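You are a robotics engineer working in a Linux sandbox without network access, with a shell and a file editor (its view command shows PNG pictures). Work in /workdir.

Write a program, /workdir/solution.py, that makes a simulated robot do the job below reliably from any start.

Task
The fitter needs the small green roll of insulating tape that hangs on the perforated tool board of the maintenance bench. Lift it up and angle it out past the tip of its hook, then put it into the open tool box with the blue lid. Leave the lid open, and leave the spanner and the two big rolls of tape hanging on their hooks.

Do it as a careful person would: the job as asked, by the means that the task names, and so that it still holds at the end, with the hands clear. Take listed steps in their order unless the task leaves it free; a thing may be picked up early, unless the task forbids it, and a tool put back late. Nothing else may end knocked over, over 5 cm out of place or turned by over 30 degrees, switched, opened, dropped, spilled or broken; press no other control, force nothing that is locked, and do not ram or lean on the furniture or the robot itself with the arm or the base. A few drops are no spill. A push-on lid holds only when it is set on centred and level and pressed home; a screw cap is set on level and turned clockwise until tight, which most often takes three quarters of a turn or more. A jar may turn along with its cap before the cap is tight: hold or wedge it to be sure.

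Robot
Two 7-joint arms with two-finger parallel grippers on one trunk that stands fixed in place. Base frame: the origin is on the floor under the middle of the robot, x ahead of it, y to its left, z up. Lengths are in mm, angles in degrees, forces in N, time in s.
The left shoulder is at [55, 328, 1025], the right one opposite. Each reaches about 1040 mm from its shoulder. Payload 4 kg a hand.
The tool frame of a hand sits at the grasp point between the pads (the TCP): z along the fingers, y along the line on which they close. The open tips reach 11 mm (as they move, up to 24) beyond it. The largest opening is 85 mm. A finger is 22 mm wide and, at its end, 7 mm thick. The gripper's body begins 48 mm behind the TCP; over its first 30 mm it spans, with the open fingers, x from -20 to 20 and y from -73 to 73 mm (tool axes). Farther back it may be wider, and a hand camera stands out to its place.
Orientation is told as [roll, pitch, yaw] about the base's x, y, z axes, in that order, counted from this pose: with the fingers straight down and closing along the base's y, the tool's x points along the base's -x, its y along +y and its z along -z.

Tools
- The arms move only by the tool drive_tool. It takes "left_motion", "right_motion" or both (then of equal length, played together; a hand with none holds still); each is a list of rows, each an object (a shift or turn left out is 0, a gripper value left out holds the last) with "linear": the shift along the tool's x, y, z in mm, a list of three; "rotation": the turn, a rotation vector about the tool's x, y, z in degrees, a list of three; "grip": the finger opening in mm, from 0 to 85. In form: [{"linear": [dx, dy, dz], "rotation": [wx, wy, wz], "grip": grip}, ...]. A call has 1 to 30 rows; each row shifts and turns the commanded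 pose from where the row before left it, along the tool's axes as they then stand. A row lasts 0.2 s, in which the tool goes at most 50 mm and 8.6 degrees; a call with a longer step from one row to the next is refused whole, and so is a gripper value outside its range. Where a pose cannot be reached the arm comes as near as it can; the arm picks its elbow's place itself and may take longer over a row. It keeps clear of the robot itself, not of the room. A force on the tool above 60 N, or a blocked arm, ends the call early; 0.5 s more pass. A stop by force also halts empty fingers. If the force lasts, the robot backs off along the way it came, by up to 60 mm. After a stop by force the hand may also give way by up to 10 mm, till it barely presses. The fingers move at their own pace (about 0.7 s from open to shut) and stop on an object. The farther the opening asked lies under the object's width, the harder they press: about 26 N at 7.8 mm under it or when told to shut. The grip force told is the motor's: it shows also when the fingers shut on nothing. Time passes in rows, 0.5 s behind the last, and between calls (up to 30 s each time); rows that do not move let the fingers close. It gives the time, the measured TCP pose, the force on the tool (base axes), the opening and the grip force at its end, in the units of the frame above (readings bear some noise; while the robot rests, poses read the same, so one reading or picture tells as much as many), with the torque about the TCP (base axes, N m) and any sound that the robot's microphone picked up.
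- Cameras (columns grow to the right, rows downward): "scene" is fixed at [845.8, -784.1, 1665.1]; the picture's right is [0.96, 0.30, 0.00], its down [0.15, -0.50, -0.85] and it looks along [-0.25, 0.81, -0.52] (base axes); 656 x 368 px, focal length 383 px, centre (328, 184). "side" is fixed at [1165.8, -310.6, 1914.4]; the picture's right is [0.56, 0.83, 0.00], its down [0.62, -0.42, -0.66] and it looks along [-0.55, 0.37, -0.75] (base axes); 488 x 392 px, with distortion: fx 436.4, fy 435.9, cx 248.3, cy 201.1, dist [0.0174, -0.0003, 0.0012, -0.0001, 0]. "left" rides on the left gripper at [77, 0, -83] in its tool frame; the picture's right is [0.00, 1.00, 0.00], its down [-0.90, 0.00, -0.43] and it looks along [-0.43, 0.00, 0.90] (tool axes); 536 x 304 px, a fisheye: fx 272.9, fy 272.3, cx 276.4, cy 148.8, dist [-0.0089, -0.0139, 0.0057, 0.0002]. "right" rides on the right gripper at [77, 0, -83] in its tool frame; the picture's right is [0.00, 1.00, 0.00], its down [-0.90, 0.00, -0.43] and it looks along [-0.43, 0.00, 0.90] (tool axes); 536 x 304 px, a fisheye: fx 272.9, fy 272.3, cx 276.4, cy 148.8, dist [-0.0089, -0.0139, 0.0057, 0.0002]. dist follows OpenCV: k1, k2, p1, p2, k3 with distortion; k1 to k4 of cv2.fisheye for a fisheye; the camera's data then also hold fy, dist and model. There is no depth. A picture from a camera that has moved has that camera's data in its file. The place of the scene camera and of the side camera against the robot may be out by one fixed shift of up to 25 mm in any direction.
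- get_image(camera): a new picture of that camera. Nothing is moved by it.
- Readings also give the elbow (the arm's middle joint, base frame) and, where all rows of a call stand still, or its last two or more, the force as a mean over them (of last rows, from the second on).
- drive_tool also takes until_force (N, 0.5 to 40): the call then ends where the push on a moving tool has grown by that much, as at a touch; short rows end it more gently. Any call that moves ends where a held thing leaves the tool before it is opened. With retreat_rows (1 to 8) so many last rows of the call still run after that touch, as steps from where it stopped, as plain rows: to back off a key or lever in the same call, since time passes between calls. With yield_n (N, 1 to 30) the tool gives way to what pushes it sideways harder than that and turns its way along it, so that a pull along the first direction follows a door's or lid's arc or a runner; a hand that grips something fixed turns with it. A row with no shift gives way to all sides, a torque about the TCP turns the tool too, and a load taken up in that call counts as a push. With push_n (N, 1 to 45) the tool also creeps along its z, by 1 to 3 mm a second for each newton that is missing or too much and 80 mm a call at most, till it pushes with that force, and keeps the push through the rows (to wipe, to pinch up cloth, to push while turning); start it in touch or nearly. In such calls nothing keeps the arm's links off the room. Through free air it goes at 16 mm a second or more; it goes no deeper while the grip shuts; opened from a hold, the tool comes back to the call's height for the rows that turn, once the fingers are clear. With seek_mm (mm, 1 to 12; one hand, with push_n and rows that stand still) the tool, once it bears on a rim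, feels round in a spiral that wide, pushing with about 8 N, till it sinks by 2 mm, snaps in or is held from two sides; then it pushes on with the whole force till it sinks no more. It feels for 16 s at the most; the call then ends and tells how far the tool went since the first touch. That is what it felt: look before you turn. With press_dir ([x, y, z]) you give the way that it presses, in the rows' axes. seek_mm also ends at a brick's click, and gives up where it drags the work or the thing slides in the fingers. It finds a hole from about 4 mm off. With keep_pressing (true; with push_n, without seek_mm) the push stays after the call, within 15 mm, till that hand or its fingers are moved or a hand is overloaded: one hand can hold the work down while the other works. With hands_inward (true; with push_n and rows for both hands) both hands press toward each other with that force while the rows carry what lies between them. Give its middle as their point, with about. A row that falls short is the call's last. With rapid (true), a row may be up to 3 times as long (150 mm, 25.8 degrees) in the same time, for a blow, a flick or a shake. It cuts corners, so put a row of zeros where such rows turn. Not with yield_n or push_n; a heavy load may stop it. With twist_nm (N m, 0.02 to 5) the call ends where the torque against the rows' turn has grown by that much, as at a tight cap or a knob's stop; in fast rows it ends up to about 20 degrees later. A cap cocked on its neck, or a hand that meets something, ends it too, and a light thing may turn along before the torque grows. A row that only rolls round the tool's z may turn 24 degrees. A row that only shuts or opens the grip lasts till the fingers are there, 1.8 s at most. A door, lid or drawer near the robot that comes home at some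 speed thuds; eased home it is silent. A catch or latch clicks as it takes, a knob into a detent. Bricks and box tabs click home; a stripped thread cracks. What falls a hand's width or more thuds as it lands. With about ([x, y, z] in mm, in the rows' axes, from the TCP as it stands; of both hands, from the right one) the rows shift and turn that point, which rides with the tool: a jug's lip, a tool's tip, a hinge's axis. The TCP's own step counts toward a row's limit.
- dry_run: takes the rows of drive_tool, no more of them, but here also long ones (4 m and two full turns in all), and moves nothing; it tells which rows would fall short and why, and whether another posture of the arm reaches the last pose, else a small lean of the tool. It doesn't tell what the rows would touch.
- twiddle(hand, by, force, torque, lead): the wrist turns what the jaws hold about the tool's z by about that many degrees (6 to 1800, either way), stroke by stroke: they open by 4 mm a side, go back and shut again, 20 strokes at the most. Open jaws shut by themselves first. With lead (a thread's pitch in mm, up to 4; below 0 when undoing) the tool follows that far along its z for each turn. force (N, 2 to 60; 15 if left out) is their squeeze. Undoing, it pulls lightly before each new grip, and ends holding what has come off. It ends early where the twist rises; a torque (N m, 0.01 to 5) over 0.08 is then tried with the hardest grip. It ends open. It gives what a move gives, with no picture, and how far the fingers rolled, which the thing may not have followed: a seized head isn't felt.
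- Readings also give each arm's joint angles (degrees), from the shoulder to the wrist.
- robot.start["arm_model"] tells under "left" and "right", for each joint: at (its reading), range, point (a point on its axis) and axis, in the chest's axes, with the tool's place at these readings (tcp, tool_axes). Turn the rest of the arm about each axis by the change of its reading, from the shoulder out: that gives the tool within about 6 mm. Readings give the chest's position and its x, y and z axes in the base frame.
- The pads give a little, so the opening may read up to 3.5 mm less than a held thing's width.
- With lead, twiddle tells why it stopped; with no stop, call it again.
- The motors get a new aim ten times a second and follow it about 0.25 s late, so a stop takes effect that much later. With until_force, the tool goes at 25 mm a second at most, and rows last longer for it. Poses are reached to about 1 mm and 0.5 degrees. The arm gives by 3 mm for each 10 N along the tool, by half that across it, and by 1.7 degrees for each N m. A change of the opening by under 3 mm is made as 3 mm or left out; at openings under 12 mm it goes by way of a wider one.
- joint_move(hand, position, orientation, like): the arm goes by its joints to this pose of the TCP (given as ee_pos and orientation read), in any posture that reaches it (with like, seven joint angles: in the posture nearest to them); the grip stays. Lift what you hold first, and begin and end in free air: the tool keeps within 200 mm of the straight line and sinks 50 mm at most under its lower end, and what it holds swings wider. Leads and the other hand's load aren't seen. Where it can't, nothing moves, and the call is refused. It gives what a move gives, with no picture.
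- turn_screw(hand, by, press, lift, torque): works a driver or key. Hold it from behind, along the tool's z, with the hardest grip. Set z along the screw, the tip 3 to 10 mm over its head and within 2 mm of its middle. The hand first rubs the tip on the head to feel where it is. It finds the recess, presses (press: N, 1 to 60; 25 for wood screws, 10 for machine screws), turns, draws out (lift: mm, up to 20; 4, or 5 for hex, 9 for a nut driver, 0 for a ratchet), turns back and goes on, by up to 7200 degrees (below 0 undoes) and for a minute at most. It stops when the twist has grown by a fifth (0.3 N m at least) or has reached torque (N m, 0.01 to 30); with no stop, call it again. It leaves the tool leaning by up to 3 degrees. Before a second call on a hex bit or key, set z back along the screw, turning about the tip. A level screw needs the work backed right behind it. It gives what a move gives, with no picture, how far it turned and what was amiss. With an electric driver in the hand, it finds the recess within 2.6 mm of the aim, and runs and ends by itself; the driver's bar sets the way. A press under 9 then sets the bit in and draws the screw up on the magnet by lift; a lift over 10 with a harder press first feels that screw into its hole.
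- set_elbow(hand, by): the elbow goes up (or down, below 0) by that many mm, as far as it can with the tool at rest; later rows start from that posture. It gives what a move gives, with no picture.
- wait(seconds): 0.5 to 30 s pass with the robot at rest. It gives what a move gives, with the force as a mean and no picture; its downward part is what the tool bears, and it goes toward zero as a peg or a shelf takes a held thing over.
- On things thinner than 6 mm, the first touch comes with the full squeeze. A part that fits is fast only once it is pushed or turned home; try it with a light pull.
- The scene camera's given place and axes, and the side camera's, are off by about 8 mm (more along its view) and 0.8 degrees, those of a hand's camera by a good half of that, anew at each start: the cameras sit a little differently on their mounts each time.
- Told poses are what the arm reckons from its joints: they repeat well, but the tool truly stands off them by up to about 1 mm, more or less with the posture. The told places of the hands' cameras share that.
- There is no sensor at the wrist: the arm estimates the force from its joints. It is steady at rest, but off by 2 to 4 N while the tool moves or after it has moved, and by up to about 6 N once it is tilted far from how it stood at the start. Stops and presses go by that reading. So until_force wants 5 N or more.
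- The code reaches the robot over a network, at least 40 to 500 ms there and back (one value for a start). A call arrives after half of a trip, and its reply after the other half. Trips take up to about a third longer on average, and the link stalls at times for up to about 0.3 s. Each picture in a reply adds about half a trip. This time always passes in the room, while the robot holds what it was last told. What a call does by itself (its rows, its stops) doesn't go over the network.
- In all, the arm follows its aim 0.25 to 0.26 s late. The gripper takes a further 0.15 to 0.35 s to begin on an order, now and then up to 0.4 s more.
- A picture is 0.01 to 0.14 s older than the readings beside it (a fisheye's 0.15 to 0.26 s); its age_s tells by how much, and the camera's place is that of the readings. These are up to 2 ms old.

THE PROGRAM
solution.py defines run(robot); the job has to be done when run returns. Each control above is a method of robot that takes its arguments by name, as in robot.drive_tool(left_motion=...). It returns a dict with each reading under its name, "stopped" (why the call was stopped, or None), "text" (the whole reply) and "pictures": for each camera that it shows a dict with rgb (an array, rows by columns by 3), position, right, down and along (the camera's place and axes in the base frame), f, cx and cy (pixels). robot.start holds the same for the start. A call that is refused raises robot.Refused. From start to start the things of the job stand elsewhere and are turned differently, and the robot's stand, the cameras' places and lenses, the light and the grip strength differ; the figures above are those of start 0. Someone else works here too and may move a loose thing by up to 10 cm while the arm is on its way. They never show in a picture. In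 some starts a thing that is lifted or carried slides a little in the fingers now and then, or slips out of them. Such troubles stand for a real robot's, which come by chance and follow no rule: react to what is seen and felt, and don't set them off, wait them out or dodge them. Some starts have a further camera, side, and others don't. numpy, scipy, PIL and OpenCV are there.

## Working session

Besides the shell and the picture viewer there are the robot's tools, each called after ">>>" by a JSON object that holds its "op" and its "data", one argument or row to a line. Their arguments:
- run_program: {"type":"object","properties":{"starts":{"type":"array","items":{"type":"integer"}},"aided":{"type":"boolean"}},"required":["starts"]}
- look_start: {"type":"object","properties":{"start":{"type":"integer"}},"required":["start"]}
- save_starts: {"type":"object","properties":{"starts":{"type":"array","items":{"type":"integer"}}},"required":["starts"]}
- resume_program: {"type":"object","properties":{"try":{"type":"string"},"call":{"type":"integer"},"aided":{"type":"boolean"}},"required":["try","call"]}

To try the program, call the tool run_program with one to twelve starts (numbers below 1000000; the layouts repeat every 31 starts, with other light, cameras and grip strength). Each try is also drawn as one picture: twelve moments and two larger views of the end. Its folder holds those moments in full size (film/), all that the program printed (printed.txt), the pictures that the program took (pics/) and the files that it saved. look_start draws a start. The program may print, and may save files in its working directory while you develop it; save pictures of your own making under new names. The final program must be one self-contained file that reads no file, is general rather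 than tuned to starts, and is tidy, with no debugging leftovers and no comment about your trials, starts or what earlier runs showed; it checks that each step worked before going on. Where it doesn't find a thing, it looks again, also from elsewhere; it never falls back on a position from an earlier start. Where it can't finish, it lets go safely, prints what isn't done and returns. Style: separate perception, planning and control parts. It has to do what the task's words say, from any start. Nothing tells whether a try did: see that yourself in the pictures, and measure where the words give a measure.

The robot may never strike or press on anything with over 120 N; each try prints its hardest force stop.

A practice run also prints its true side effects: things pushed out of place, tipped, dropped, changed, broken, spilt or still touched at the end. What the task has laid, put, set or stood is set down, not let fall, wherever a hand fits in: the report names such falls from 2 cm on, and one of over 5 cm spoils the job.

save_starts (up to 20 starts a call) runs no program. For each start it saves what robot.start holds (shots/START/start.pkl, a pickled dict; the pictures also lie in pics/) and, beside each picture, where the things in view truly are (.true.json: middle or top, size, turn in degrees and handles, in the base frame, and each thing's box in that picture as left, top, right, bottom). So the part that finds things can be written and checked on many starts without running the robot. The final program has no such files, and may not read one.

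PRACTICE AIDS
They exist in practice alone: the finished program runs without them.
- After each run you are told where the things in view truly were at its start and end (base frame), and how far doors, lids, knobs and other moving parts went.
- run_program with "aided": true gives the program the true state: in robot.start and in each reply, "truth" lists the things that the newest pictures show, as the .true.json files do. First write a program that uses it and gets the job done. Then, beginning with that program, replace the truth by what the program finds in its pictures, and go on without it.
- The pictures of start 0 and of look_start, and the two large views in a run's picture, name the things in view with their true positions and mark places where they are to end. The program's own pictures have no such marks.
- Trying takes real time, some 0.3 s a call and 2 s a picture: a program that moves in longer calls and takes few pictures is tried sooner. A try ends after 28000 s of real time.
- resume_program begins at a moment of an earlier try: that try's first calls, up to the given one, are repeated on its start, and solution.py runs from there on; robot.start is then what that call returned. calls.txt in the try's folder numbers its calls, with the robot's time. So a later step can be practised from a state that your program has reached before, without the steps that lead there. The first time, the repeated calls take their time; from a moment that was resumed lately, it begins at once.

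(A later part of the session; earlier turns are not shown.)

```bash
                laying = self.planner(hand, route.hold, alone=True).box_routes()
                direct = laying and laying[0].gap > LEAST_BOX_GAP + 2
                choices.append((route.merit + (laying[0].merit + 30 if direct else 0), route))
                if direct and laying[0].gap > 15:
                    break
        if not choices:
            raise Trouble("the roll is out of reach")
        return max(choices, key=lambda choice: choice[0])[1]

    def seize(self, route, poses):
        """From the nearer pose to look from, go around the roll and grip it."""
        hand = route.hand
        stopped = self.control.glide(hand, [poses[2]], step=5, until_force=8)
        if not stopped:
            self.control.grip(hand, SQUEEZE)
            low, high = HELD_OPENINGS
            if low < self.control.opening(hand) < high:
                self.holds[hand] = route.hold
                return
            self.control.grip(hand, OPEN)
        self.control.glide(hand, [poses[1], poses[0]], step=10)
        raise Trouble(f"the fingers did not get hold of the roll: {stopped or 'wrong width'}")

    def take_from_hook(self):
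        route = self.choose(Planner.hook_routes)
        hand = route.hand
        self.control.grip(hand, OPEN)
        self.begin(route)
        hook = self.hanging_roll(self.hand_view(hand, calibrate=True), 45, FINE_DOUBT)
        if self.control.glide(hand, unhooking_poses(hook, route.hold, route.lean)[1:2], step=12):
            raise Trouble("the hand was stopped on its way to the hook")
        hook = self.hanging_roll(self.hand_view(hand, calibrate=True), 20, FINE_DOUBT)
        poses = unhooking_poses(hook, route.hold, route.lean)
        self.seize(route, [pose.shifted(1.5 * UP) for pose in poses])
        self.unhook(hand, poses)

    def unhook(self, hand, poses):
        """Lift the roll and angle it out; where it catches, give way to the hook and go on."""
        grip, way_out, relief = poses[2], poses[3:-1], 0.0
        done = 0
        for _ in range(4):
            before = self.control.force(hand)
            ahead = [pose.shifted(relief * UP) for pose in way_out[done:]]
            stopped = self.control.glide(hand, ahead, step=4, angle=2.5, until_force=8)
            if not stopped or self.control.opening(hand) < HELD_OPENINGS[0]:
                self.control.glide(hand, poses[-1:], step=12)
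                self.check_grip(hand)
                return
            at = self.control.pose(hand).p - relief * UP
            done = max(0, int(np.argmin([np.linalg.norm(pose.p - at) for pose in way_out])) - 1)
            relief += 3.5 * np.sign(self.control.force(hand)[2] - before[2])
        self.control.glide(hand, way_out[done::-1] + [grip], step=4, angle=2.5, until_force=15)
        self.control.grip(hand, OPEN)
        self.holds[hand] = None
        self.control.glide(hand, [poses[1], poses[0]], step=10)
        raise Trouble("the roll caught on its hook and was hung back")

    def take_up(self, roll):
        route = self.choose(lambda planner: planner.lifting_routes(roll))
        hand = route.hand
        self.control.grip(hand, OPEN)
        self.begin(route)
        roll = Roll(roll.centre, route.poses[2].R @ route.hold.axis)
        for reach in (45, 25):
            seen = fit_roll(self.hand_view(hand, calibrate=True), roll.centre, reach, roll.axis)
            if seen is None:
                raise Trouble("the roll is no longer where it lay")
            roll = resting(seen, roll.axis, self.world.bench.p[2])
            poses = lifting_poses(roll, route.hold, route.lean)
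            if self.control.glide(hand, poses[1:2], step=12):
                raise Trouble("the hand was stopped on its way to the roll")
        self.seize(route, poses)
        self.control.glide(hand, poses[3:], step=12)
        self.check_grip(hand)

    # -- laying

    def lay(self, route):
        """From the route's beginning lower the roll till it touches, let go and rise again."""
        hand, top, bottom = route.hand, route.poses[0], route.poses[-1]
        floor = route.hold.lowest(bottom)
        hold = self.inspect_hold(hand)
        if np.linalg.norm(hold.centre - route.hold.centre) > 8 or hold.axis @ route.hold.axis < 0.98:
            raise Trouble("the roll has shifted in the fingers")
        bottom = bottom.shifted((floor - hold.lowest(bottom)) * UP)
        stopped = self.control.glide(hand, [bottom.shifted(10 * UP)], step=6, until_force=8)
        if not stopped:
            self.control.glide(hand, [bottom.shifted(-6 * UP)], step=1.2, until_force=5)
        arrived = self.control.pose(hand).p[2] < bottom.p[2] + 12
        if arrived:
            self.control.grip(hand, LET_GO)
            self.holds[hand] = None
        self.control.glide(hand, [self.control.pose(hand).shifted(25 * UP)], step=6)
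        self.control.glide(hand, [top], step=15)
        self.check_grip(hand)
        if not arrived:
            self.world = replace(self.world, box_doubt=ROUGH_DOUBT)
            raise Trouble(f"the hand was stopped on its way down: {stopped}")
        self.control.grip(hand, OPEN)
        return bottom.to_base(hold.centre)

    def lay_on_bench(self, hand):
        routes = self.planner(hand, alone=True).bench_routes(self.arms[other_hand(hand)])
        if not routes:
            raise Trouble("no free place on the bench")
        self.begin(routes[0])
        return self.lay(routes[0])

    def deliver(self, hand):
        """Lay the roll into the box; where this arm can't, on the bench for the other one."""
        self.know_box()
        self.inspect_hold(hand)
        routes = self.planner(hand, alone=True).box_routes()
        if not routes or routes[0].gap < LEAST_BOX_GAP:
            return self.lay_on_bench(hand)
        self.begin(routes[0])
        if self.box_has_moved():
            raise Trouble("the tool box has been moved")
        return self.lay(routes[0])

    # -- the whole

    def holder(self):
        return next((hand for hand in HANDS if self.holds[hand] is not None), None)

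    def still_hanging(self):
        try:
            self.inspect_hook()
        except Trouble:
            return False
        return True

    def advance(self):
        """Do what is next; tell whether the roll is seen to lie in the box."""
        hand = self.holder()
        if hand is None:
            hanging = self.still_hanging()
            self.know_box()
            if hanging:
                self.take_from_hook()
                return False
            roll = self.find_loose_roll()
        else:
            place = self.deliver(hand)
            roll = (fit_roll(self.hand_view(hand, calibrate=True), place, 90)
                    or self.find_loose_roll())
        if self.world.over_box(roll.centre, 15) and roll.centre[2] < self.world.box.p[2] + 70:
            return True
        self.take_up(resting(roll, roll.axis, self.world.bench.p[2]))
        return False

    def let_go_safely(self):
        hand = self.holder()
        for _ in range(2):
            try:
                if self.holder() is not None:
                    self.lay_on_bench(hand)
            except Trouble as trouble:
                print(f"While putting the roll down: {trouble}.")

    def do(self):
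        self.survey()
        setbacks = 0
        for _ in range(20):
            try:
                if self.advance():
                    return
            except Trouble as trouble:
                print(f"Setback: {trouble}.")
                setbacks += 1
                if setbacks == 8:
                    break
        self.let_go_safely()
        raise Trouble("too many setbacks")


def other_hand(hand):
    return HANDS[hand == "left"]


def distinct_holds(routes):
    """Of routes that are sorted by merit, the best for each slant of the grip."""
    best = {}
    for route in routes:
        best.setdefault(round(route.hold.axis[0], 2), route)
    return list(best.values())


def run(robot):
    try:
        Job(robot).do()
        print("Done: the roll lies in the tool box.")
    except Trouble as trouble:
        print(f"Not done: the roll is not in the tool box ({trouble}).")
E
python3 - <<'E'
s=open('/workdir/src/b_see.py').read()
s=s.replace('''    height = bench.p[2]
    (x0, y0, _)''','''    height = bench.p[2]
    views = [view for view in views if bench.to_local(view.camera.p)[1] < 30]
    (x0, y0, _)''')
s=s.replace('''def fit_box(view, box, span):
    """The box's pose refined by the lid's outline, and the share of it that was seen."""
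    height = box.p[2]
    blue = np.clip(view.blue, 0.1, 0.8)
    scale = view.scale_at((box @ LID).p + 100 * UP)

    def steps(tries, reach):
        """Per try and outline point: how much bluer it is inside than outside."""
        x, y, yaw = tries[0]
        points, normals = lid_outline(view, Pose.upright([x, y, height], yaw))
        pixels = view.project(placed(points, tries, height))
        smooth = cv2.GaussianBlur(blue, (0, 0), 0.5 * reach)
        inside, outside = pixels - reach * normals, pixels + reach * normals
        seen = view.sample(view.free, inside) * view.sample(view.free, outside)
        return seen * (view.sample(smooth, inside) - view.sample(smooth, outside))

    def score(tries, spans):
        return steps(tries, max(1.5, 0.4 * spans[0] * scale)).mean(1)

    best = grid_search(score, [*box.p[:2], box.yaw], (span, span, span / 5), 5)
    return Pose.upright([*best[:2], height], best[2]), np.mean(steps(best[None], 3.0) > 0.15)
''','''def lid_edges(view, tries, height, reach):
    """Per try and point of the lid's outline: how much bluer it is inside than outside."""
    x, y, yaw = tries[0]
    points, normals = lid_outline(view, Pose.upright([x, y, height], yaw))
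    pixels = view.project(placed(points, tries, height))
    smooth = cv2.GaussianBlur(np.clip(view.blue, 0.1, 0.8), (0, 0), 0.5 * reach)
    inside, outside = pixels - reach * normals, pixels + reach * normals
    seen = view.sample(view.free, inside) * view.sample(view.free, outside)
    return seen * (view.sample(smooth, inside) - view.sample(smooth, outside))


def lid_seen(view, box):
    """The share of the lid's outline that the view shows where this pose would have it."""
    return np.mean(lid_edges(view, np.array([[*box.p[:2], box.yaw]]), box.p[2], 2.5) > 0.15)


def fit_box(view, box, span):
    """The box's pose refined by the lid's outline, and the share of it that was seen."""
    height = box.p[2]
    scale = view.scale_at((box @ LID).p + 100 * UP)

    def score(tries, spans):
        return lid_edges(view, tries, height, max(1.5, 0.4 * spans[0] * scale)).mean(1)

    x, y, yaw = grid_search(score, [*box.p[:2], box.yaw], (span, span, span / 5), 5)
    box = Pose.upright([x, y, height], yaw)
    return box, lid_seen(view, box)


def moved_box(view, before):
    """Where a fixed camera sees the box now, if that is clearly not as before; else None."""
    now, seen = max((fit_box(view, before, span) for span in (30, 110)), key=lambda fit: fit[1])
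    ends = [(-BOX_HALF_LENGTH, 0, 0), (BOX_HALF_LENGTH, 0, 0)]
    shift = np.linalg.norm(now.to_base(ends) - before.to_base(ends), axis=1).max()
    return now if shift > 8 and seen > lid_seen(view, before) + 0.07 else None
''')
s=s.replace('''# -- the bench
''','''def loose_sightings(views, world):
    """Places on the bench or in the box where the views show something like the roll."""
    found = sorted(((abs(size - 1), k, place) for k, view in enumerate(views)
                    for place, size in roll_sightings(view, world.bench.p[2] + 15)
                    if 0.4 < size < 1.6 and world.over_bench(place, -30)), key=lambda e: e[:2])
    places = []
    for _, _, place in found:
        if all(np.linalg.norm(place - other) > 80 for other in places):
            places.append(place)
    return places


def resting(roll, sense, height):
    """The roll with its axis in the given sense, laid exactly flat where it nearly is."""
    axis = roll.axis * np.sign(roll.axis @ sense)
    if abs(axis[2]) > 0.97 and roll.centre[2] < height + 22:
        return Roll(np.r_[roll.centre[:2], height + ROLL_HALF_WIDTH], np.sign(axis[2]) * UP)
    return Roll(roll.centre, axis)


# -- the bench
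''')
open('/workdir/src/b_see.py','w').write(s)
E
cat > debug.py <<'E'


# ======== development hooks ========
import pickle, functools, time, traceback
np.set_printoptions(precision=1, suppress=True, linewidth=200)
LOG = []; TRUTH = {}; JOB = [None]
def _truth(reply, clock):
    for t in reply.get('truth') or []:
        old = TRUTH.get(t['name'])
        if t['name'] == 'tool box' and old and np.abs(np.array(old['centre']) - t['centre']).max() > 1:
            print('   !! BOX MOVED', clock, old['centre'], old['yaw'], '->', t['centre'], t['yaw'])
        TRUTH[t['name']] = t
_call = Control.call
def call(self, name, **a):
    if not TRUTH: _truth(self.robot.start, 0)
    r = _call(self, name, **a); _truth(r, self.readings['clock']); R = self.readings
    if name == 'get_image':
        LOG.append(dict(cam=a['camera'], pic=r['pictures'][a['camera']], truth=dict(TRUTH), stack=[f.name for f in traceback.extract_stack()], read={k: v for k, v in R.items() if k not in ('pictures', 'text', 'truth')}))
    elif name != 'wait':
        h = a.get('hand') or ('left' if 'left_motion' in a else 'right')
        dev = ' dq %.1f' % np.abs(self.posture(h) - a['like']).max() if 'like' in a else ''
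        print('   %.1f %s %s' % (R['clock'], name[:5], h[0]), self.pose(h).p, 'q', self.posture(h).round(), 'F', self.force(h), 'o', self.opening(h), dev, 'gap %.0f' % JOB[0].planner(h).gap(self.posture(h))[0] if JOB[0].world.box else '', r['stopped'] or '', r.get('sound') or '')
    return r
Control.call = call
def _wrap(name):
    f = getattr(Job, name)
    @functools.wraps(f)
    def g(self, *a, **k):
        JOB[0] = self
        if name in ('begin', 'lay'): r = a[0]; print(name, r.hand, 'gap %.0f merit %.0f' % (r.gap, r.merit), 'slant %.0f' % np.degrees(np.arccos(r.hold.axis[2])), 'z', r.poses[2].R[:, 2] * 10, 'qend', r.postures[-1].round())
        out = f(self, *a, **k); w = self.world; t = TRUTH.get('insulating tape'); b = TRUTH.get('tool box'); m = ''
        if name == 'hanging_roll': m = ('err %s yaw %.1f' % (w.bench.R.T @ (out.p - t['centre']), wrapped(w.bench.yaw - t['yaw'] + 170)) if t else str(out.p)) + ' shifts %s' % self.camera_shifts
        if name in ('survey', 'inspect_box'): m = 'box err %s %.1f' % (turn(UP, b['yaw']).T[:2] @ (w.box.p - b['centre']), wrapped(w.box.yaw - b['yaw'])) if b else '%s %.1f' % (w.box.p, w.box.yaw)
        if name == 'inspect_hold': m = 'c %s ax %s' % (out.centre, out.axis * 10) + (' true %s' % self.control.pose(a[0]).to_local(t['centre']) if t else '')
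        if name in ('box_has_moved', 'find_loose_roll', 'inspect_loose_roll'): m = str(out)
        if name == 'lay' and t: m = 'true %s tilt %s' % (t['centre'], t['tilt'])
        if m: print(name, m)
        return out
    setattr(Job, name, g)
for _n in 'survey hanging_roll inspect_box inspect_hold box_has_moved begin lay find_loose_roll inspect_loose_roll'.split(): _wrap(_n)
_run = run
def run(robot):
    import sys
    out = sys.stdout
    class Tee:
        def __init__(s): s.f = open('full.txt', 'w')
        def write(s, x):
            s.f.write(x); s.f.flush()
            if x.startswith(('Setback', 'Done', 'Not done', 'While')): out.write(x + '\n')
        def flush(s): out.flush()
    sys.stdout = Tee()
    try: _run(robot)
    finally:
        sys.stdout = out
        pickle.dump(LOG, open('log.pkl', 'wb'))
E
./build.sh debug.py; python3 -c "import solution"
```

```text
(no output)
```

>>> {"op": "run_program", "data": {
  "starts": [27],
  "aided": true
}}

```text
start 27: the program ran to its end; ended at 86 s after 46 calls; force stops 0; side effects: none; picture: runs/005_start27/film.png
truly, at the start (base frame, mm): insulating tape middle [782.0, 220.0, 1220.0], turned 170.0 degrees; tool box middle [714.0, -170.0, 881.0], turned -178.0 degrees; tool box lid middle [719.0, -345.0, 1037.0], turned to 105.0 degrees (shut 0.0, open 105.0); spanner middle [781.0, 240.0, 1330.0], turned -104.0 degrees
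truly, at the end (base frame, mm): insulating tape middle [781.0, -178.0, 833.0], turned 74.0 degrees; tool box middle [714.0, -170.0, 882.0], turned -178.0 degrees; tool box lid middle [719.0, -345.0, 1037.0], turned to 105.0 degrees (shut 0.0, open 105.0); spanner middle [1046.0, -300.0, 824.0], turned 15.0 degrees; workshop cloth middle [1051.0, 3.0, 820.0], its own corners [[975.0, -119.0, 821.0], [1168.0, -77.0, 821.0], [1126.0, 118.0, 821.0], [933.0, 76.0, 821.0]], 100% lying open; maintenance bench upper drawer middle [570.0, -238.0, 680.0], slid to 0.0 (shut 0.0, open 416.0); spanner middle [781.0, 240.0, 1330.0], turned -105.0 degrees
truly, parts that move: tool box lid turns from 0 (shut) to 105 (open) degrees: 105 at the start, 105 to 105 on the way, 105 at the end; maintenance bench upper drawer slides from 0 (shut) to 416 (open) mm: 0 at the start, 0 to 0 on the way, 0 at the end
Done: the roll lies in the tool box.
```

```bash
cd /workdir; ls; ls runs runs/005_start27; wc -l src/*; cat runs/005_start27/full.txt | head -150
```

```text
build.sh
debug.py
dev.py
exp1.py
expcommon.py
feas.py
kin.py
mont.py
pics
runs
shots
sol.py
solution.py
src
start0
tsurvey.py
view
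runs:
003_start27
004_start27
005_start27

runs/005_start27:
calls.txt
film
film.png
full.txt
log.pkl
pics
printed.txt
solution.py
  128 src/a_base.py
  429 src/b_see.py
  446 src/c_plan.py
   62 src/d_control.py
  407 src/e_job.py
 1472 total
survey [ 699.1 -169.   820. ] -178.8
   2.9 joint r [ 339.5 -355.9 1136.7] q [-106.  -16.  -73.   91.  -16.   97. -137.] F [ 1.3 -0.1 -0.6] o 85.3  dq 0.8 gap 59  
   4.9 joint r [ 279.3 -162.4 1142.9] q [ -88.   -6.  -93.   92.  -23.  102. -113.] F [-0.2  0.4  0. ] o 85.3  dq 5.2 gap 115  
   11.1 joint r [ 594.7  -11.5 1339.6] q [-118.  -16. -111.   78.  -75.   62.   -7.] F [ 2.3 -1.  -2.1] o 85.3  dq 4.3 gap 63  
   12.5 joint r [ 627.     2.7 1338. ] q [-120.  -19. -114.   76.  -78.   57.    5.] F [ 2.5 -0.2 -0.7] o 85.3  dq 4.0 gap 55  
hanging_roll err [ 0.4 -6.8  5.5] yaw 0.2 shifts {'right': array([ 4.2, -1.8, -8.6])}
   19.9 joint r [ 534.1 -321.7 1283.7] q [-124.    7. -114.   83.  -22.   61.  100.] F [ 2.3 -1.2 -2.4] o 85.3  dq 0.3 gap 72  
   21.0 joint r [ 532.6 -322.8 1281.5] q [-117.   10. -111.   84.  -17.   60.   98.] F [ 0.8 -0.7 -2.1] o 85.3  dq 6.5 gap 72  
   22.4 joint r [ 516.3 -344.  1264. ] q [-116.   12. -113.   85.   -7.   61.  108.] F [ 2.1 -2.1 -1.4] o 85.3  dq 7.3 gap 63  
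   23.5 joint r [ 510.3 -351.5 1258.6] q [-116.   13. -114.   85.   -4.   62.  114.] F [ 2.2 -0.7 -2.4] o 85.3  dq 6.8 gap 61  
inspect_box box err [ 1.8 -1.1] -0.1
   30.0 drive r [ 510.5 -352.  1258.3] q [-116.   13. -114.   85.   -4.   62.  114.] F [ 1.3 -0.1 -0.5] o 85.3  gap 73  
begin right gap 60 merit 44 slant 35 z [5.7 8.2 0. ] qend [-139.  -40. -128.   61. -100.   59.   -1.]
   31.3 joint r [ 511.3 -332.2 1259.6] q [-112.   14. -113.   85.   -4.   62.  105.] F [ 1.4 -1.9 -0.5] o 85.3  dq 5.7 gap 70  
   36.4 joint r [ 588.8   30.  1250.9] q [-128.  -21. -122.   86.  -86.   67.   56.] F [ 2.9  0.2 -2. ] o 85.3  dq 3.5 gap 66  
   39.4 joint r [ 709.7   78.1 1219.6] q [-138.  -39. -134.   87. -130.   67.   26.] F [ 0.8 -1.7 -0.8] o 85.3  dq 1.3 gap 113  
hanging_roll err [ 1.1 -8.9  0.4] yaw 0.2 shifts {'right': array([ 4.5, -1.6, -9.4])}
   42.9 drive r [ 743.5  138.1 1220.3] q [-136.  -45. -135.   75. -133.   59.   20.] F [ 1.4 -0.7 -2.3] o 85.3  gap 87  
hanging_roll err [ 1.1 -8.2  0.2] yaw 0.2 shifts {'right': array([ 4.6, -1.8, -9.6])}
   48.1 drive r [ 779.6  199.2 1222.5] q [-137.  -52. -136.   59. -132.   50.   13.] F [ 2.5 -1.3 -0.7] o 85.3  gap 26  
   49.9 drive r [ 779.   198.4 1225.5] q [-137.  -52. -136.   59. -132.   50.   13.] F [-0.2 -2.4  1.1] o 60.3  gap 27  
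   54.9 drive r [ 779.9  138.9 1262.4] q [-141.  -47. -127.   47. -100.   56.  -11.] F [ 2.6 -1.8 -1.4] o 60.3  gap 61  
   56.9 drive r [ 749.3   85.5 1266.6] q [-139.  -41. -126.   60. -101.   60.   -1.] F [ 1.1  0.  -0.9] o 60.3  gap 104  
box_has_moved False
inspect_hold c [-4.7  0.2 16.9] ax [-5.8  1.1  8.1] true [-9.2 -0.1 19.9]
begin right gap 16 merit 29 slant 36 z [ 5.5 -2.1 -8.1] qend [-133.  -67. -115.   72.  -54.   40.  -19.]
   63.0 joint r [ 802.8 -114.2 1053.5] q [-138.  -54. -109.   56.  -65.   62.  -18.] F [ 0.8  0.3 -2.6] o 60.3  dq 1.4 gap 69  
   64.1 joint r [ 799.4 -128.9 1044. ] q [-137.  -55. -107.   57.  -62.   61.  -19.] F [ 1.  -0.1 -2.6] o 60.3  dq 2.6 gap 67  
   65.6 joint r [ 776.6 -177.2 1021.3] q [-134.  -57. -105.   59.  -47.   60.  -24.] F [-0.2 -1.8 -1.4] o 60.3  dq 2.1 gap 53  
box_has_moved False
lay right gap 16 merit 29 slant 36 z [ 5.5 -2.1 -8.1] qend [-133.  -67. -115.   72.  -54.   40.  -19.]
inspect_hold c [-4.5  0.1 16. ] ax [-5.8  1.   8.1] true [-9.9 -0.8 19.2]
   74.9 drive r [ 776.5 -178.6  860.7] q [-132.  -67. -113.   72.  -55.   42.  -19.] F [-0.2 -0.3 -2.3] o 60.3  gap -6  
   77.1 drive r [ 776.5 -178.   856.3] q [-132.  -68. -113.   71.  -55.   42.  -20.] F [1.5 0.4 0.2] o 60.3  gap -10 stopped in row 8 (right hand): the force on the tool changed by as much as was asked; the commanded pose now lies on the row's line, as far along as the tool got 
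   79.0 drive r [ 776.4 -178.1  856.3] q [-132.  -68. -113.   71.  -55.   42.  -20.] F [ 1.4  0.5 -0.6] o 75.9  gap -10  
   80.6 drive r [ 776.7 -178.2  881.4] q [-132.  -66. -111.   70.  -54.   44.  -20.] F [-0.1 -0.2  1.6] o 75.9  gap 16  
   83.2 drive r [ 776.6 -178.  1020.6] q [-134.  -58. -105.   58.  -48.   61.  -24.] F [ 0.   0.4 -1.7] o 75.9  gap 52  
   84.7 drive r [ 776.4 -178.1 1020.9] q [-134.  -57. -105.   59.  -48.   60.  -23.] F [ 0.6 -1.2 -2.9] o 84.8  gap 52  
lay true [781.0, -178.0, 833.0] tilt 180
Done: the roll lies in the tool box.
```

```bash
cd /workdir; cat src/a_base.py src/b_see.py
```

```text
"""Take the green roll of tape off its hook and lay it into the open tool box.

Parts: known shapes, perception, planning, control, and the job that joins them.
Lengths are in mm, angles in degrees, places in the robot's base frame.
"""
import itertools
from dataclasses import dataclass, replace

import cv2
import numpy as np
from scipy import ndimage, optimize
from scipy.spatial.transform import Rotation

# ------------------------------------------------------------------ geometry

HANDS = ("left", "right")
UP = np.array([0.0, 0.0, 1.0])
FINGERS_DOWN = np.diag([-1.0, 1.0, -1.0])


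class Trouble(Exception):
    """A step did not work out."""


def unit(v):
    v = np.asarray(v, float)
    return v / np.linalg.norm(v, axis=-1, keepdims=True)


def turn(axis, degrees):
    return Rotation.from_rotvec(np.radians(degrees) * unit(axis)).as_matrix()


def wrapped(degrees):
    return (degrees + 180.0) % 360.0 - 180.0


def grid(*values):
    return np.array(list(itertools.product(*values)), float)


@dataclass
class Pose:
    """A place and three axes (the columns of R)."""
    p: np.ndarray
    R: np.ndarray

    @staticmethod
    def upright(p, yaw):
        return Pose(np.asarray(p, float), turn(UP, yaw))

    @property
    def yaw(self):
        return np.degrees(np.arctan2(self.R[1, 0], self.R[0, 0]))

    def __matmul__(self, other):
        return Pose(self.to_base(other.p), self.R @ other.R)

    def inverse(self):
        return Pose(-self.p @ self.R, self.R.T)

    def to_base(self, points):
        return np.asarray(points, float) @ self.R.T + self.p

    def to_local(self, points):
        return (np.asarray(points, float) - self.p) @ self.R

    def shifted(self, by):
        return Pose(self.p + by, self.R)

    def turn_to(self, other):
        """The rotation vector, in own axes and degrees, that leads to the other pose."""
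        return Rotation.from_matrix(self.R.T @ other.R).as_rotvec(degrees=True)

    def line_to(self, other, step, angle):
        """Evenly spaced poses up to the other one, no farther apart than step and angle."""
        shift, spin = other.p - self.p, self.turn_to(other)
        count = int(max(np.linalg.norm(shift) / step, np.linalg.norm(spin) / angle)) + 1
        return [Pose(self.p + s * shift,
                     self.R @ Rotation.from_rotvec(s * spin, degrees=True).as_matrix())
                for s in np.arange(1, count + 1) / count]


# -------------------------------------------------------------- known shapes

ROLL_RADIUS, CORE_RADIUS, ROLL_HALF_WIDTH = 30.0, 19.7, 9.5

# The bench frame lies on the bench top under the hanging roll: x along the board, y into it.
BENCH_HEIGHT, HOOK_OVER_BENCH = 820.0, 400.0
BENCH_TOP = ((-490, -675, -820), (1400, 85, 0))
BENCH_FITTINGS = (
    ((-458, 36, 0), (1400, 85, 1100)),       # board and posts
    ((-440, 15, 40), (1400, 40, 190)),       # cable duct and air pipe
    ((-430, -180, 690), (1400, 90, 1100)),   # shelf with cartons
    ((-18, -20, 570), (18, 40, 610)),        # the spanner's hook
    ((330, -45, 330), (1400, 40, 620)),      # the big rolls and further hooks
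    ((560, -685, 0), (1400, 0, 250)),        # the fitter's tools
)
AIR_PIPE = ((-400, 56, 160), (1100, 56, 160))
# The way off the hook, for the roll's middle: out from the board, up, and the tilt of its axis.
UNHOOKING = ((0, 13, 0), (10, 14, 7), (20, 16, 17), (30, 21, 20), (42, 30, 20), (62, 42, 20))

# The box frame lies under the middle of the box: x along it, y toward the hinge.
BOX_HALF_LENGTH, BOX_HALF_WIDTH, BOX_HEIGHT, BOX_WALL, BOX_FLOOR = 200.0, 100.0, 123.0, 6.0, 5.0
# The lid frame lies on the hinge: y toward the lid's free edge, z into its hollow.
LID = Pose(np.array([0.0, 106.0, 124.0]), turn([1, 0, 0], 75.0))
# The lid's shell tapers: half its length, its lower and its free edge, at some depths.
LID_SECTIONS = ((200, 4, 208, 0), (199, 5, 207, -40), (190, 14, 198, -54))
LID_PARTS = (
    ((-202, 0, -58), (202, 210, 2)),         # shell
    ((-130, 200, -30), (130, 218, 20)),      # latches
    ((-90, 85, -86), (90, 130, -50)),        # handle
)

ROBOT_STAND = (
    ((-110, -420, 0), (130, 420, 745)),      # beam
    ((-90, -35, 745), (-10, 35, 1500)),      # mast
    ((-90, -85, 1460), (85, 85, 1620)),      # head
)
# Balls (x, y, z, radius) around a hand, in the tool frame.
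HAND_BALLS = np.array(
    [(0, 0, z, 44) for z in (-270, -235, -200, -165, -130, -98)]
    + [(54, -24, -162, 30), (54, 24, -162, 30), (80, 0, -90, 28), (-55, 0, -110, 26)]
    + [(0, side * y, z, r) for side in (-1, 1) for y, z, r in ((50, -66, 26), (48, -38, 20))],
    float)
FINGER_BALLS = np.array([(0, side * 45, z, 12) for side in (-1, 1) for z in (-12, 6)], float)
FINGERTIP_REACH, PAD_HALF_WIDTH = 19.0, 11.0   # from the TCP, with the roll between the pads
OPEN_TIP_REACH, PAD_LENGTH, PAD_THICKNESS = 11.0, 37.5, 3.0


# ---------------------------------------------------------------- perception

GREEN, LID_BLUE = 0.28, 0.42   # least colour strengths of the roll and of the lid


class View:
    """A picture with its camera's model, and maps of how green, blue and light it is."""

    def __init__(self, picture, robot_balls=None):
        axes = np.c_[picture["right"], picture["down"], picture["along"]]
        self.camera = Pose(np.array(picture["position"], float),
                           Rotation.from_matrix(axes).as_matrix())
        self.focal = np.array([picture["f"], picture.get("fy", picture["f"])], float)
        self.middle = np.array([picture["cx"], picture["cy"]], float)
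        self.fisheye = picture.get("model") == "fisheye"
        self.lens = np.array(picture.get("dist", np.zeros(5)), float)
        self.colour = cv2.GaussianBlur(np.asarray(picture["rgb"], np.float32), (0, 0), 0.7)
        self.size = np.array(self.colour.shape[1::-1])
        level = np.log(self.colour + 12)
        pixels = level[::4, ::4].reshape(-1, 3)
        greyish = pixels[(np.ptp(pixels, axis=1) < 0.2) & (pixels[:, 1] > 4)]
        if len(greyish) > 100:
            level -= np.median(greyish - greyish[:, 1:2], axis=0)
        red, green, blue = level.transpose(2, 0, 1)
        self.green = green - np.maximum(red, blue)
        self.blue = blue - (red + green) / 2
        self.light = level.mean(2)
        self.free = np.ones(self.green.shape, np.float32)
        if robot_balls is not None:
            self.hide(*robot_balls)

    def hide(self, middles, radii):
        """Mark the part of the picture that the robot takes up."""
        rays = self.ray_grid(4)
        toward = middles - self.camera.p
        distance = np.linalg.norm(toward, axis=1)
        apart = distance > radii + 5
        widths = np.sqrt(1 - (radii[apart] / distance[apart]) ** 2)
        free = (rays @ unit(toward[apart]).T < widths).all(-1).astype(np.float32)
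        self.free = cv2.resize(free, tuple(self.size.tolist()), interpolation=cv2.INTER_NEAREST)

    def ray_grid(self, step):
        columns, rows = np.meshgrid(*(np.arange(step / 2, n, step) for n in self.size))
        return self.rays(np.c_[columns.ravel(), rows.ravel()]).reshape(*rows.shape, 3)

    def project(self, points):
        return self.project_local(self.camera.to_local(points))

    def project_local(self, points):
        """Pixels of points in the camera's frame; far off the picture for those behind it."""
        side, depth, k = points[..., :2], points[..., 2:], self.lens
        if self.fisheye:
            radius = np.linalg.norm(side, axis=-1, keepdims=True) + 1e-9
            angle = np.minimum(np.arctan2(radius, depth), 1.6)
            a2 = angle * angle
            flat = side / radius * angle * (1 + a2 * (k[0] + a2 * (k[1] + a2 * (k[2] + a2 * k[3]))))
        else:
            flat = np.clip(side / np.maximum(depth, 1e-3), -2, 2)
            r2 = (flat ** 2).sum(-1, keepdims=True)
            skew = k[[3, 2]]
            flat = (flat * (1 + r2 * (k[0] + r2 * (k[1] + r2 * k[4])) + 2 * (flat @ skew)[..., None])
                    + r2 * skew)
        return flat * self.focal + self.middle

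    def rays(self, pixels):
        flat = ((np.asarray(pixels, float) - self.middle) / self.focal).reshape(-1, 1, 2)
        undistort = cv2.fisheye.undistortPoints if self.fisheye else cv2.undistortPoints
        flat = undistort(flat, np.eye(3), self.lens)[:, 0]
        return unit(np.c_[flat, np.ones(len(flat))] @ self.camera.R.T)

    @staticmethod
    def sample(image, pixels):
        """The image's values at the pixels; 0 outside of it."""
        values = ndimage.map_coordinates(image, pixels.reshape(-1, 2).T[::-1], order=1)
        return values.reshape(pixels.shape[:-1])

    def scale_at(self, point):
        """Pixels per mm."""
        return self.focal[0] / np.linalg.norm(point - self.camera.p)

    def at_height(self, pixel, height):
        """Where a pixel's ray meets a level plane, or None."""
        ray = self.rays([pixel])[0]
        distance = (height - self.camera.p[2]) / ray[2] if abs(ray[2]) > 0.05 else -1
        return self.camera.p + distance * ray if distance > 0 else None


def grid_search(score, start, spans, rounds):
    """Maximise score (of many parameter rows at once) on ever finer grids."""
    best, spans = np.array(start, float), np.array(spans, float)
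    steps = grid(*[np.linspace(-1, 1, 9)] * len(best))
    steps = steps[np.argsort(np.abs(steps).sum(1))]
    for _ in range(rounds):
        tries = best + steps * spans
        best = tries[np.argmax(score(tries, spans))]
        spans = spans * 0.4
    return best


def outward_normals(pixels, ahead, inner):
    """Unit normals of edges that run from pixels to ahead, pointing away from inner."""
    normals = unit((ahead - pixels)[:, ::-1] * [1, -1] + 1e-9)
    return normals * np.sign(((pixels - inner) * normals).sum(1, keepdims=True))


# -- the hand camera's true place

def camera_shift(view, tool, opening):
    """How far the hand camera sits off its told place (tool frame), judged by the open pads."""
    x, front, back = PAD_HALF_WIDTH, OPEN_TIP_REACH, OPEN_TIP_REACH - PAD_LENGTH
    share = np.linspace(0.12, 0.88, 10)[:, None]
    points, normals = [], []
    for side in (-1, 1):
        face, rear = side * opening / 2, side * (opening / 2 + PAD_THICKNESS)
        corners = np.array([(-x, face, back), (-x, face, front), (x, face, front),
                            (x, rear, front), (x, rear, back)])
        corners = view.camera.to_local(tool.to_base(corners))
        inner = view.project_local(corners.mean(0))
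        for a, b, count in zip(corners, corners[1:], (10, 10, 5, 10)):
            edge = a + (share if count == 10 else np.linspace(0.2, 0.9, count)[:, None]) * (b - a)
            points.append(edge)
            normals.append(outward_normals(view.project_local(edge),
                                           view.project_local(edge + unit(b - a)), inner))
    points, normals = np.concatenate(points), np.concatenate(normals)

    def darker_inside(shifts, reach):
        pixels = view.project_local(points - shifts[:, None])
        step = (view.sample(view.light, pixels + reach * normals)
                - view.sample(view.light, pixels - reach * normals))
        return np.tanh(step / 0.5).mean(1)

    shifts = grid(range(-10, 11), range(-10, 11), range(-20, 21, 2))
    best = shifts[np.argmax(darker_inside(shifts, 1.8))]
    best = grid_search(lambda tries, _: darker_inside(tries, 1.2), best, (1.5, 1.5, 3), 3)
    if darker_inside(best[None], 1.8)[0] < 0.25:
        return None
    return tool.R.T @ view.camera.R @ best


# -- the roll

@dataclass
class Roll:
    centre: np.ndarray
    axis: np.ndarray


def green_patches(view):
    """Middle pixel, diameter and mask of each green patch."""
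    labels, _ = ndimage.label(cv2.dilate((view.green > GREEN).astype(np.uint8), np.ones((3, 3))))
    patches = []
    for number, box in enumerate(ndimage.find_objects(labels), 1):
        mask = (labels == number) & (view.green > GREEN)
        if mask[box].sum() >= 25:
            middle, radius = cv2.minEnclosingCircle(cv2.findNonZero(mask.astype(np.uint8)))
            patches.append((np.array(middle), 2 * radius, mask))
    return patches


def roll_sightings(view, height):
    """Places at that height where a green patch could be the roll, with its size against
    the roll's."""
    found = []
    for pixel, diameter, _ in green_patches(view):
        place = view.at_height(pixel, height)
        if place is not None:
            slant = 1.0 if view.fisheye else view.rays([pixel])[0] @ view.camera.R[:, 2]
            expected = 2 * ROLL_RADIUS * view.scale_at(place) / slant ** 1.5
            found.append((place, diameter / expected))
    return found


def green_outline(view, mask):
    """Rays through the edge of a green patch, to a fraction of a pixel."""
    contours, _ = cv2.findContours(mask.astype(np.uint8), cv2.RETR_LIST, cv2.CHAIN_APPROX_NONE)
    pixels = np.concatenate(contours)[:, 0].astype(float)
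    pixels = pixels[((pixels > 3) & (pixels < view.size - 4)).all(1)][::2]
    smooth = cv2.GaussianBlur(mask.astype(np.float32), (0, 0), 2)
    normals = -unit(np.stack([view.sample(g, pixels) for g in np.gradient(smooth)[::-1]], 1) + 1e-9)
    across = pixels[:, None] + np.linspace(-3, 4, 15)[:, None] * normals[:, None]
    red, green, blue = view.colour.transpose(2, 0, 1)
    profile = view.sample(green - (red + blue) / 2, across)
    inside, outside = profile[:, :2].mean(1, keepdims=True), profile[:, -2:].mean(1, keepdims=True)
    covered = np.clip((profile - outside) / np.maximum(inside - outside, 1), 0, 1).mean(1)
    return view.rays(pixels + (7.5 * covered - 3.25)[:, None] * normals)


def fit_roll(view, near, reach, axis=None, axis_doubt=30.0):
    """The roll's pose from its outline and its core, within reach of a place; or None.
    The axis found points away from the camera."""
    toward = unit(near - view.camera.p)
    patches = [(diameter, view.rays([pixel])[0], mask) for pixel, diameter, mask in green_patches(view)
               if np.linalg.norm(view.camera.p + view.rays([pixel])[0]
                                 * np.linalg.norm(near - view.camera.p) - near) < reach]
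    if not patches:
        return None
    diameter, toward, mask = max(patches, key=lambda patch: patch[0])
    for _, ray, part in patches:
        if np.linalg.norm(ray - toward) * view.focal[0] < 0.8 * diameter:
            mask = mask | part
    if diameter < 25:
        return None
    across = unit(np.cross(toward, view.camera.R[:, 0]))
    frame = Pose(view.camera.p, np.c_[np.cross(across, toward), across, toward])
    rays = green_outline(view, mask) @ frame.R
    flat = rays[:, :2] / rays[:, 2:]
    angles = np.linspace(0, 2 * np.pi, 72, endpoint=False)
    circle = np.c_[np.cos(angles), np.sin(angles)]

    def axes_of(guess):
        return Rotation.from_rotvec([guess[3], guess[4], 0], degrees=True).as_matrix()

    def misses(guess):
        """How far each edge point lies from the outline or from the core's rim, in mm."""
        centre, axes = guess[:3], axes_of(guess)
        ring, half = centre + ROLL_RADIUS * circle @ axes[:, :2].T, ROLL_HALF_WIDTH * axes[:, 2]
        rims = np.r_[ring - half, ring + half]
        support = (rims[:, :2] / rims[:, 2:] @ circle.T).max(0)
        outer = (flat @ circle.T - support).max(1) * centre[2]
        face = centre - half
        on_face = rays * (face @ axes[:, 2] / np.maximum(rays @ axes[:, 2], 0.05))[:, None] - face
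        inner = np.linalg.norm(on_face, axis=1) - CORE_RADIUS
        return np.where(np.abs(inner) < np.abs(outer), inner, outer)

    expected = None if axis is None else frame.R.T @ axis * np.sign(axis @ toward)

    def residuals(guess):
        lean = np.zeros(3) if axis is None else axes_of(guess)[:, 2] - expected
        return np.r_[misses(guess), np.degrees(lean) / axis_doubt]

    distance = 2.06 * ROLL_RADIUS * view.focal[0] / diameter
    starts = [(0, 0, distance, *(tilt * circle[k])) for tilt in (25, 65) for k in range(0, 72, 12)]
    if axis is not None:
        spin = unit(np.cross([0, 0, 1], expected) + 1e-9) * np.degrees(np.arccos(expected[2]))
        starts = [(0, 0, distance, *spin[:2]), (*frame.to_local(near), *spin[:2])]
    fits = [optimize.least_squares(
        residuals, optimize.least_squares(residuals, start, loss="soft_l1", max_nfev=20).x,
        loss="cauchy", f_scale=0.5, max_nfev=30) for start in starts]
    best = min(fits, key=lambda fit: fit.cost).x
    roll = Roll(frame.to_base(best[:3]), frame.R @ axes_of(best)[:, 2])
    agreeing = np.mean(np.abs(misses(best)) < 1.0 + 0.003 * best[2])
    return roll if agreeing > 0.55 and np.linalg.norm(roll.centre - near) < reach else None


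def loose_sightings(views, world):
    """Places on the bench or in the box where the views show something like the roll."""
    found = sorted(((abs(size - 1), k, place) for k, view in enumerate(views)
                    for place, size in roll_sightings(view, world.bench.p[2] + 15)
                    if 0.4 < size < 1.6 and world.over_bench(place, -30)), key=lambda e: e[:2])
    places = []
    for _, _, place in found:
        if all(np.linalg.norm(place - other) > 80 for other in places):
            places.append(place)
    return places


def resting(roll, sense, height):
    """The roll with its axis in the given sense, laid exactly flat where it nearly is."""
    axis = roll.axis * np.sign(roll.axis @ sense)
    if abs(axis[2]) > 0.97 and roll.centre[2] < height + 22:
        return Roll(np.r_[roll.centre[:2], height + ROLL_HALF_WIDTH], np.sign(axis[2]) * UP)
    return Roll(roll.centre, axis)


# -- the bench

def pipe_heading(view, bench_place):
    """The board's heading for a roll over that place, and how well the blue pipe agrees."""
    tries = grid(np.arange(0, 360, 0.5), range(-36, 37, 6))
    along = np.c_[np.cos(np.radians(tries[:, 0])), np.sin(np.radians(tries[:, 0])), 0 * tries[:, 0]]
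    inward = np.cross(UP, along)
    facing = inward @ (bench_place - view.camera.p) > 0
    tries, along, inward = tries[facing], along[facing, None], inward[facing, None]
    x, y, z = np.linspace(*AIR_PIPE, 60).T[:, :, None]
    pipe = bench_place + x * along + (y + tries[:, 1, None, None]) * inward + z * UP
    blue = np.clip(view.blue, 0, 1.2)
    aside = 16 * inward + 16 * UP
    ridge = view.sample(blue, view.project(pipe)) - np.maximum(
        view.sample(blue, view.project(pipe + aside)), view.sample(blue, view.project(pipe - aside)))
    scores = np.maximum(ridge, 0).sum(1)
    return tries[np.argmax(scores), 0], scores.max()


def find_bench(views):
    """The bench frame from the hanging roll and the air pipe under it, or None."""
    found = []
    for view in views:
        for place, size in roll_sightings(view, BENCH_HEIGHT + HOOK_OVER_BENCH):
            if 0.7 < size < 1.4:
                place = place - HOOK_OVER_BENCH * UP
                found.append((place, *pipe_heading(view, place)))
    found = [entry for entry in found if entry[2] > 3]
    if not found:
        return None
    best_place, best_heading, _ = max(found, key=lambda entry: entry[2])
    places, headings, weights = zip(*[
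        (place, wrapped(heading - best_heading), score) for place, heading, score in found
        if np.linalg.norm(place - best_place) < 120 and abs(wrapped(heading - best_heading)) < 8])
    return Pose.upright(np.mean(places, 0), best_heading + np.average(headings, weights=weights))


# -- the tool box

def placed(points, tries, height):
    """Points of the box frame for each row (x, y, yaw) of tries."""
    cos, sin = np.cos(np.radians(tries[:, 2:])), np.sin(np.radians(tries[:, 2:]))
    x, y, z = points.T
    return np.stack([tries[:, :1] + cos * x - sin * y, tries[:, 1:2] + sin * x + cos * y,
                     height + z + 0 * cos], -1)


def surface(low, high, step):
    """Points on a block's faces, and the outward area vector that each stands for."""
    low, high = np.array(low, float), np.array(high, float)
    counts = np.ceil((high - low) / step)
    cell = (high - low) / counts
    points, areas = [], []
    for axis in range(3):
        for sign, level in ((-1, low[axis]), (1, high[axis])):
            face = grid(*[[level] if k == axis else low[k] + cell[k] * (np.arange(counts[k]) + 0.5)
                          for k in range(3)])
            points.append(face)
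            areas.append(np.tile(sign * np.eye(3)[axis] * cell.prod() / cell[axis], (len(face), 1)))
    return np.concatenate(points), np.concatenate(areas)


def box_cover(view, tries, height, step):
    """For each try, the seen area (in lids) that agrees with a blue lid on a dark body,
    less the area that does not."""
    blue = np.clip((view.blue - LID_BLUE) / 0.15, -1, 1)
    lid_like = np.where(blue > 0, blue, blue * view.free)
    dark = np.clip((np.percentile(view.light, 35) - view.light) / 0.2, -1, 1)
    body_like = np.where(blue > 0, 0.0, np.where(dark > 0, 0.15, 0.6) * dark) * view.free
    lid_points, lid_areas = surface((-195, 8, -50), (195, 204, 0), step)
    body = surface((-BOX_HALF_LENGTH, -BOX_HALF_WIDTH, 0),
                   (BOX_HALF_LENGTH, BOX_HALF_WIDTH, BOX_HEIGHT), 2 * step)
    total = 0.0
    for (points, areas), evidence in (((LID.to_base(lid_points), lid_areas @ LID.R.T), lid_like),
                                      (body, body_like)):
        spots = placed(points, tries, height)
        facing = (placed(areas, tries * [0, 0, 1], 0) * unit(view.camera.p - spots)).sum(-1)
        total += (np.maximum(facing, 0) * view.sample(evidence, view.project(spots))).sum(1)
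    return total / (400 * 200)


def find_box(views, bench):
    """The box's pose, searched all over the bench top; or None."""
    height = bench.p[2]
    views = [view for view in views if bench.to_local(view.camera.p)[1] < 30]
    (x0, y0, _), (_, y1, _) = BENCH_TOP
    places = bench.to_base(grid(np.arange(x0 + 40, 600, 45), np.arange(y0 + 40, y1 - 100, 45), [0]))
    tries = np.array([(x, y, yaw) for x, y, _ in places for yaw in range(0, 360, 12)])
    scores = np.concatenate([sum(box_cover(view, part, height, 80) for view in views)
                             for part in np.array_split(tries, 8)])

    def score(rows, _=None):
        return sum(box_cover(view, rows, height, 45) for view in views)

    leads = []
    for _ in range(4):
        lead = tries[np.argmax(scores)]
        leads.append(grid_search(score, lead, (50, 50, 12), 2))
        scores[(np.linalg.norm(tries[:, :2] - lead[:2], axis=1) < 110)
               & (np.abs(wrapped(tries[:, 2] - lead[2])) < 30)] = -np.inf
    merits = score(np.array(leads))
    x, y, yaw = leads[np.argmax(merits)]
    return Pose.upright([x, y, height], yaw) if merits.max() > 0.25 else None


def lid_outline(view, box):
    """Points (box frame) on the lid's outline as the view sees it, and their normals in pixels."""
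    cuts = [(0, 0.12), (0.12, 0)]
    corners = LID.to_base([
        (sx * half * (1 - cut_x / 2), y + np.sign(106 - y) * 100 * cut_y, z)
        for half, low, high, z in LID_SECTIONS for y in (low, high) for sx in (-1, 1)
        for cut_x, cut_y in cuts])
    rays = unit(box.to_base(corners) - view.camera.p)
    toward = unit(rays.mean(0))
    across = unit(np.cross(toward, view.camera.R[:, 0]))
    flat = rays @ np.c_[np.cross(across, toward), across] / np.maximum(rays @ toward, 0.05)[:, None]
    hull = corners[cv2.convexHull(flat.astype(np.float32), returnPoints=False)[:, 0]]
    points, ahead = [], []
    for a, b in zip(hull, np.roll(hull, -1, 0)):
        count = int(np.linalg.norm(b - a) / 9) + 1
        edge = a + ((np.arange(count) + 0.5) / count)[:, None] * (b - a)
        points.append(edge)
        ahead.append(edge + unit(b - a))
    points, ahead = np.concatenate(points), np.concatenate(ahead)
    inner = 0.97 * points + 0.03 * corners.mean(0)
    return points, outward_normals(*(view.project(box.to_base(p)) for p in (points, ahead, inner)))


def lid_edges(view, tries, height, reach):
    """Per try and point of the lid's outline: how much bluer it is inside than outside."""
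    x, y, yaw = tries[0]
    points, normals = lid_outline(view, Pose.upright([x, y, height], yaw))
    pixels = view.project(placed(points, tries, height))
    smooth = cv2.GaussianBlur(np.clip(view.blue, 0.1, 0.8), (0, 0), 0.5 * reach)
    inside, outside = pixels - reach * normals, pixels + reach * normals
    seen = view.sample(view.free, inside) * view.sample(view.free, outside)
    return seen * (view.sample(smooth, inside) - view.sample(smooth, outside))


def lid_seen(view, box):
    """The share of the lid's outline that the view shows where this pose would have it."""
    return np.mean(lid_edges(view, np.array([[*box.p[:2], box.yaw]]), box.p[2], 2.5) > 0.15)


def fit_box(view, box, span):
    """The box's pose refined by the lid's outline, and the share of it that was seen."""
    height = box.p[2]
    scale = view.scale_at((box @ LID).p + 100 * UP)

    def score(tries, spans):
        return lid_edges(view, tries, height, max(1.5, 0.4 * spans[0] * scale)).mean(1)

    x, y, yaw = grid_search(score, [*box.p[:2], box.yaw], (span, span, span / 5), 5)
    box = Pose.upright([x, y, height], yaw)
    return box, lid_seen(view, box)


def moved_box(view, before):
    """Where a fixed camera sees the box now, if that is clearly not as before; else None."""
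    now, seen = max((fit_box(view, before, span) for span in (30, 110)), key=lambda fit: fit[1])
    ends = [(-BOX_HALF_LENGTH, 0, 0), (BOX_HALF_LENGTH, 0, 0)]
    shift = np.linalg.norm(now.to_base(ends) - before.to_base(ends), axis=1).max()
    return now if shift > 8 and seen > lid_seen(view, before) + 0.07 else None
```

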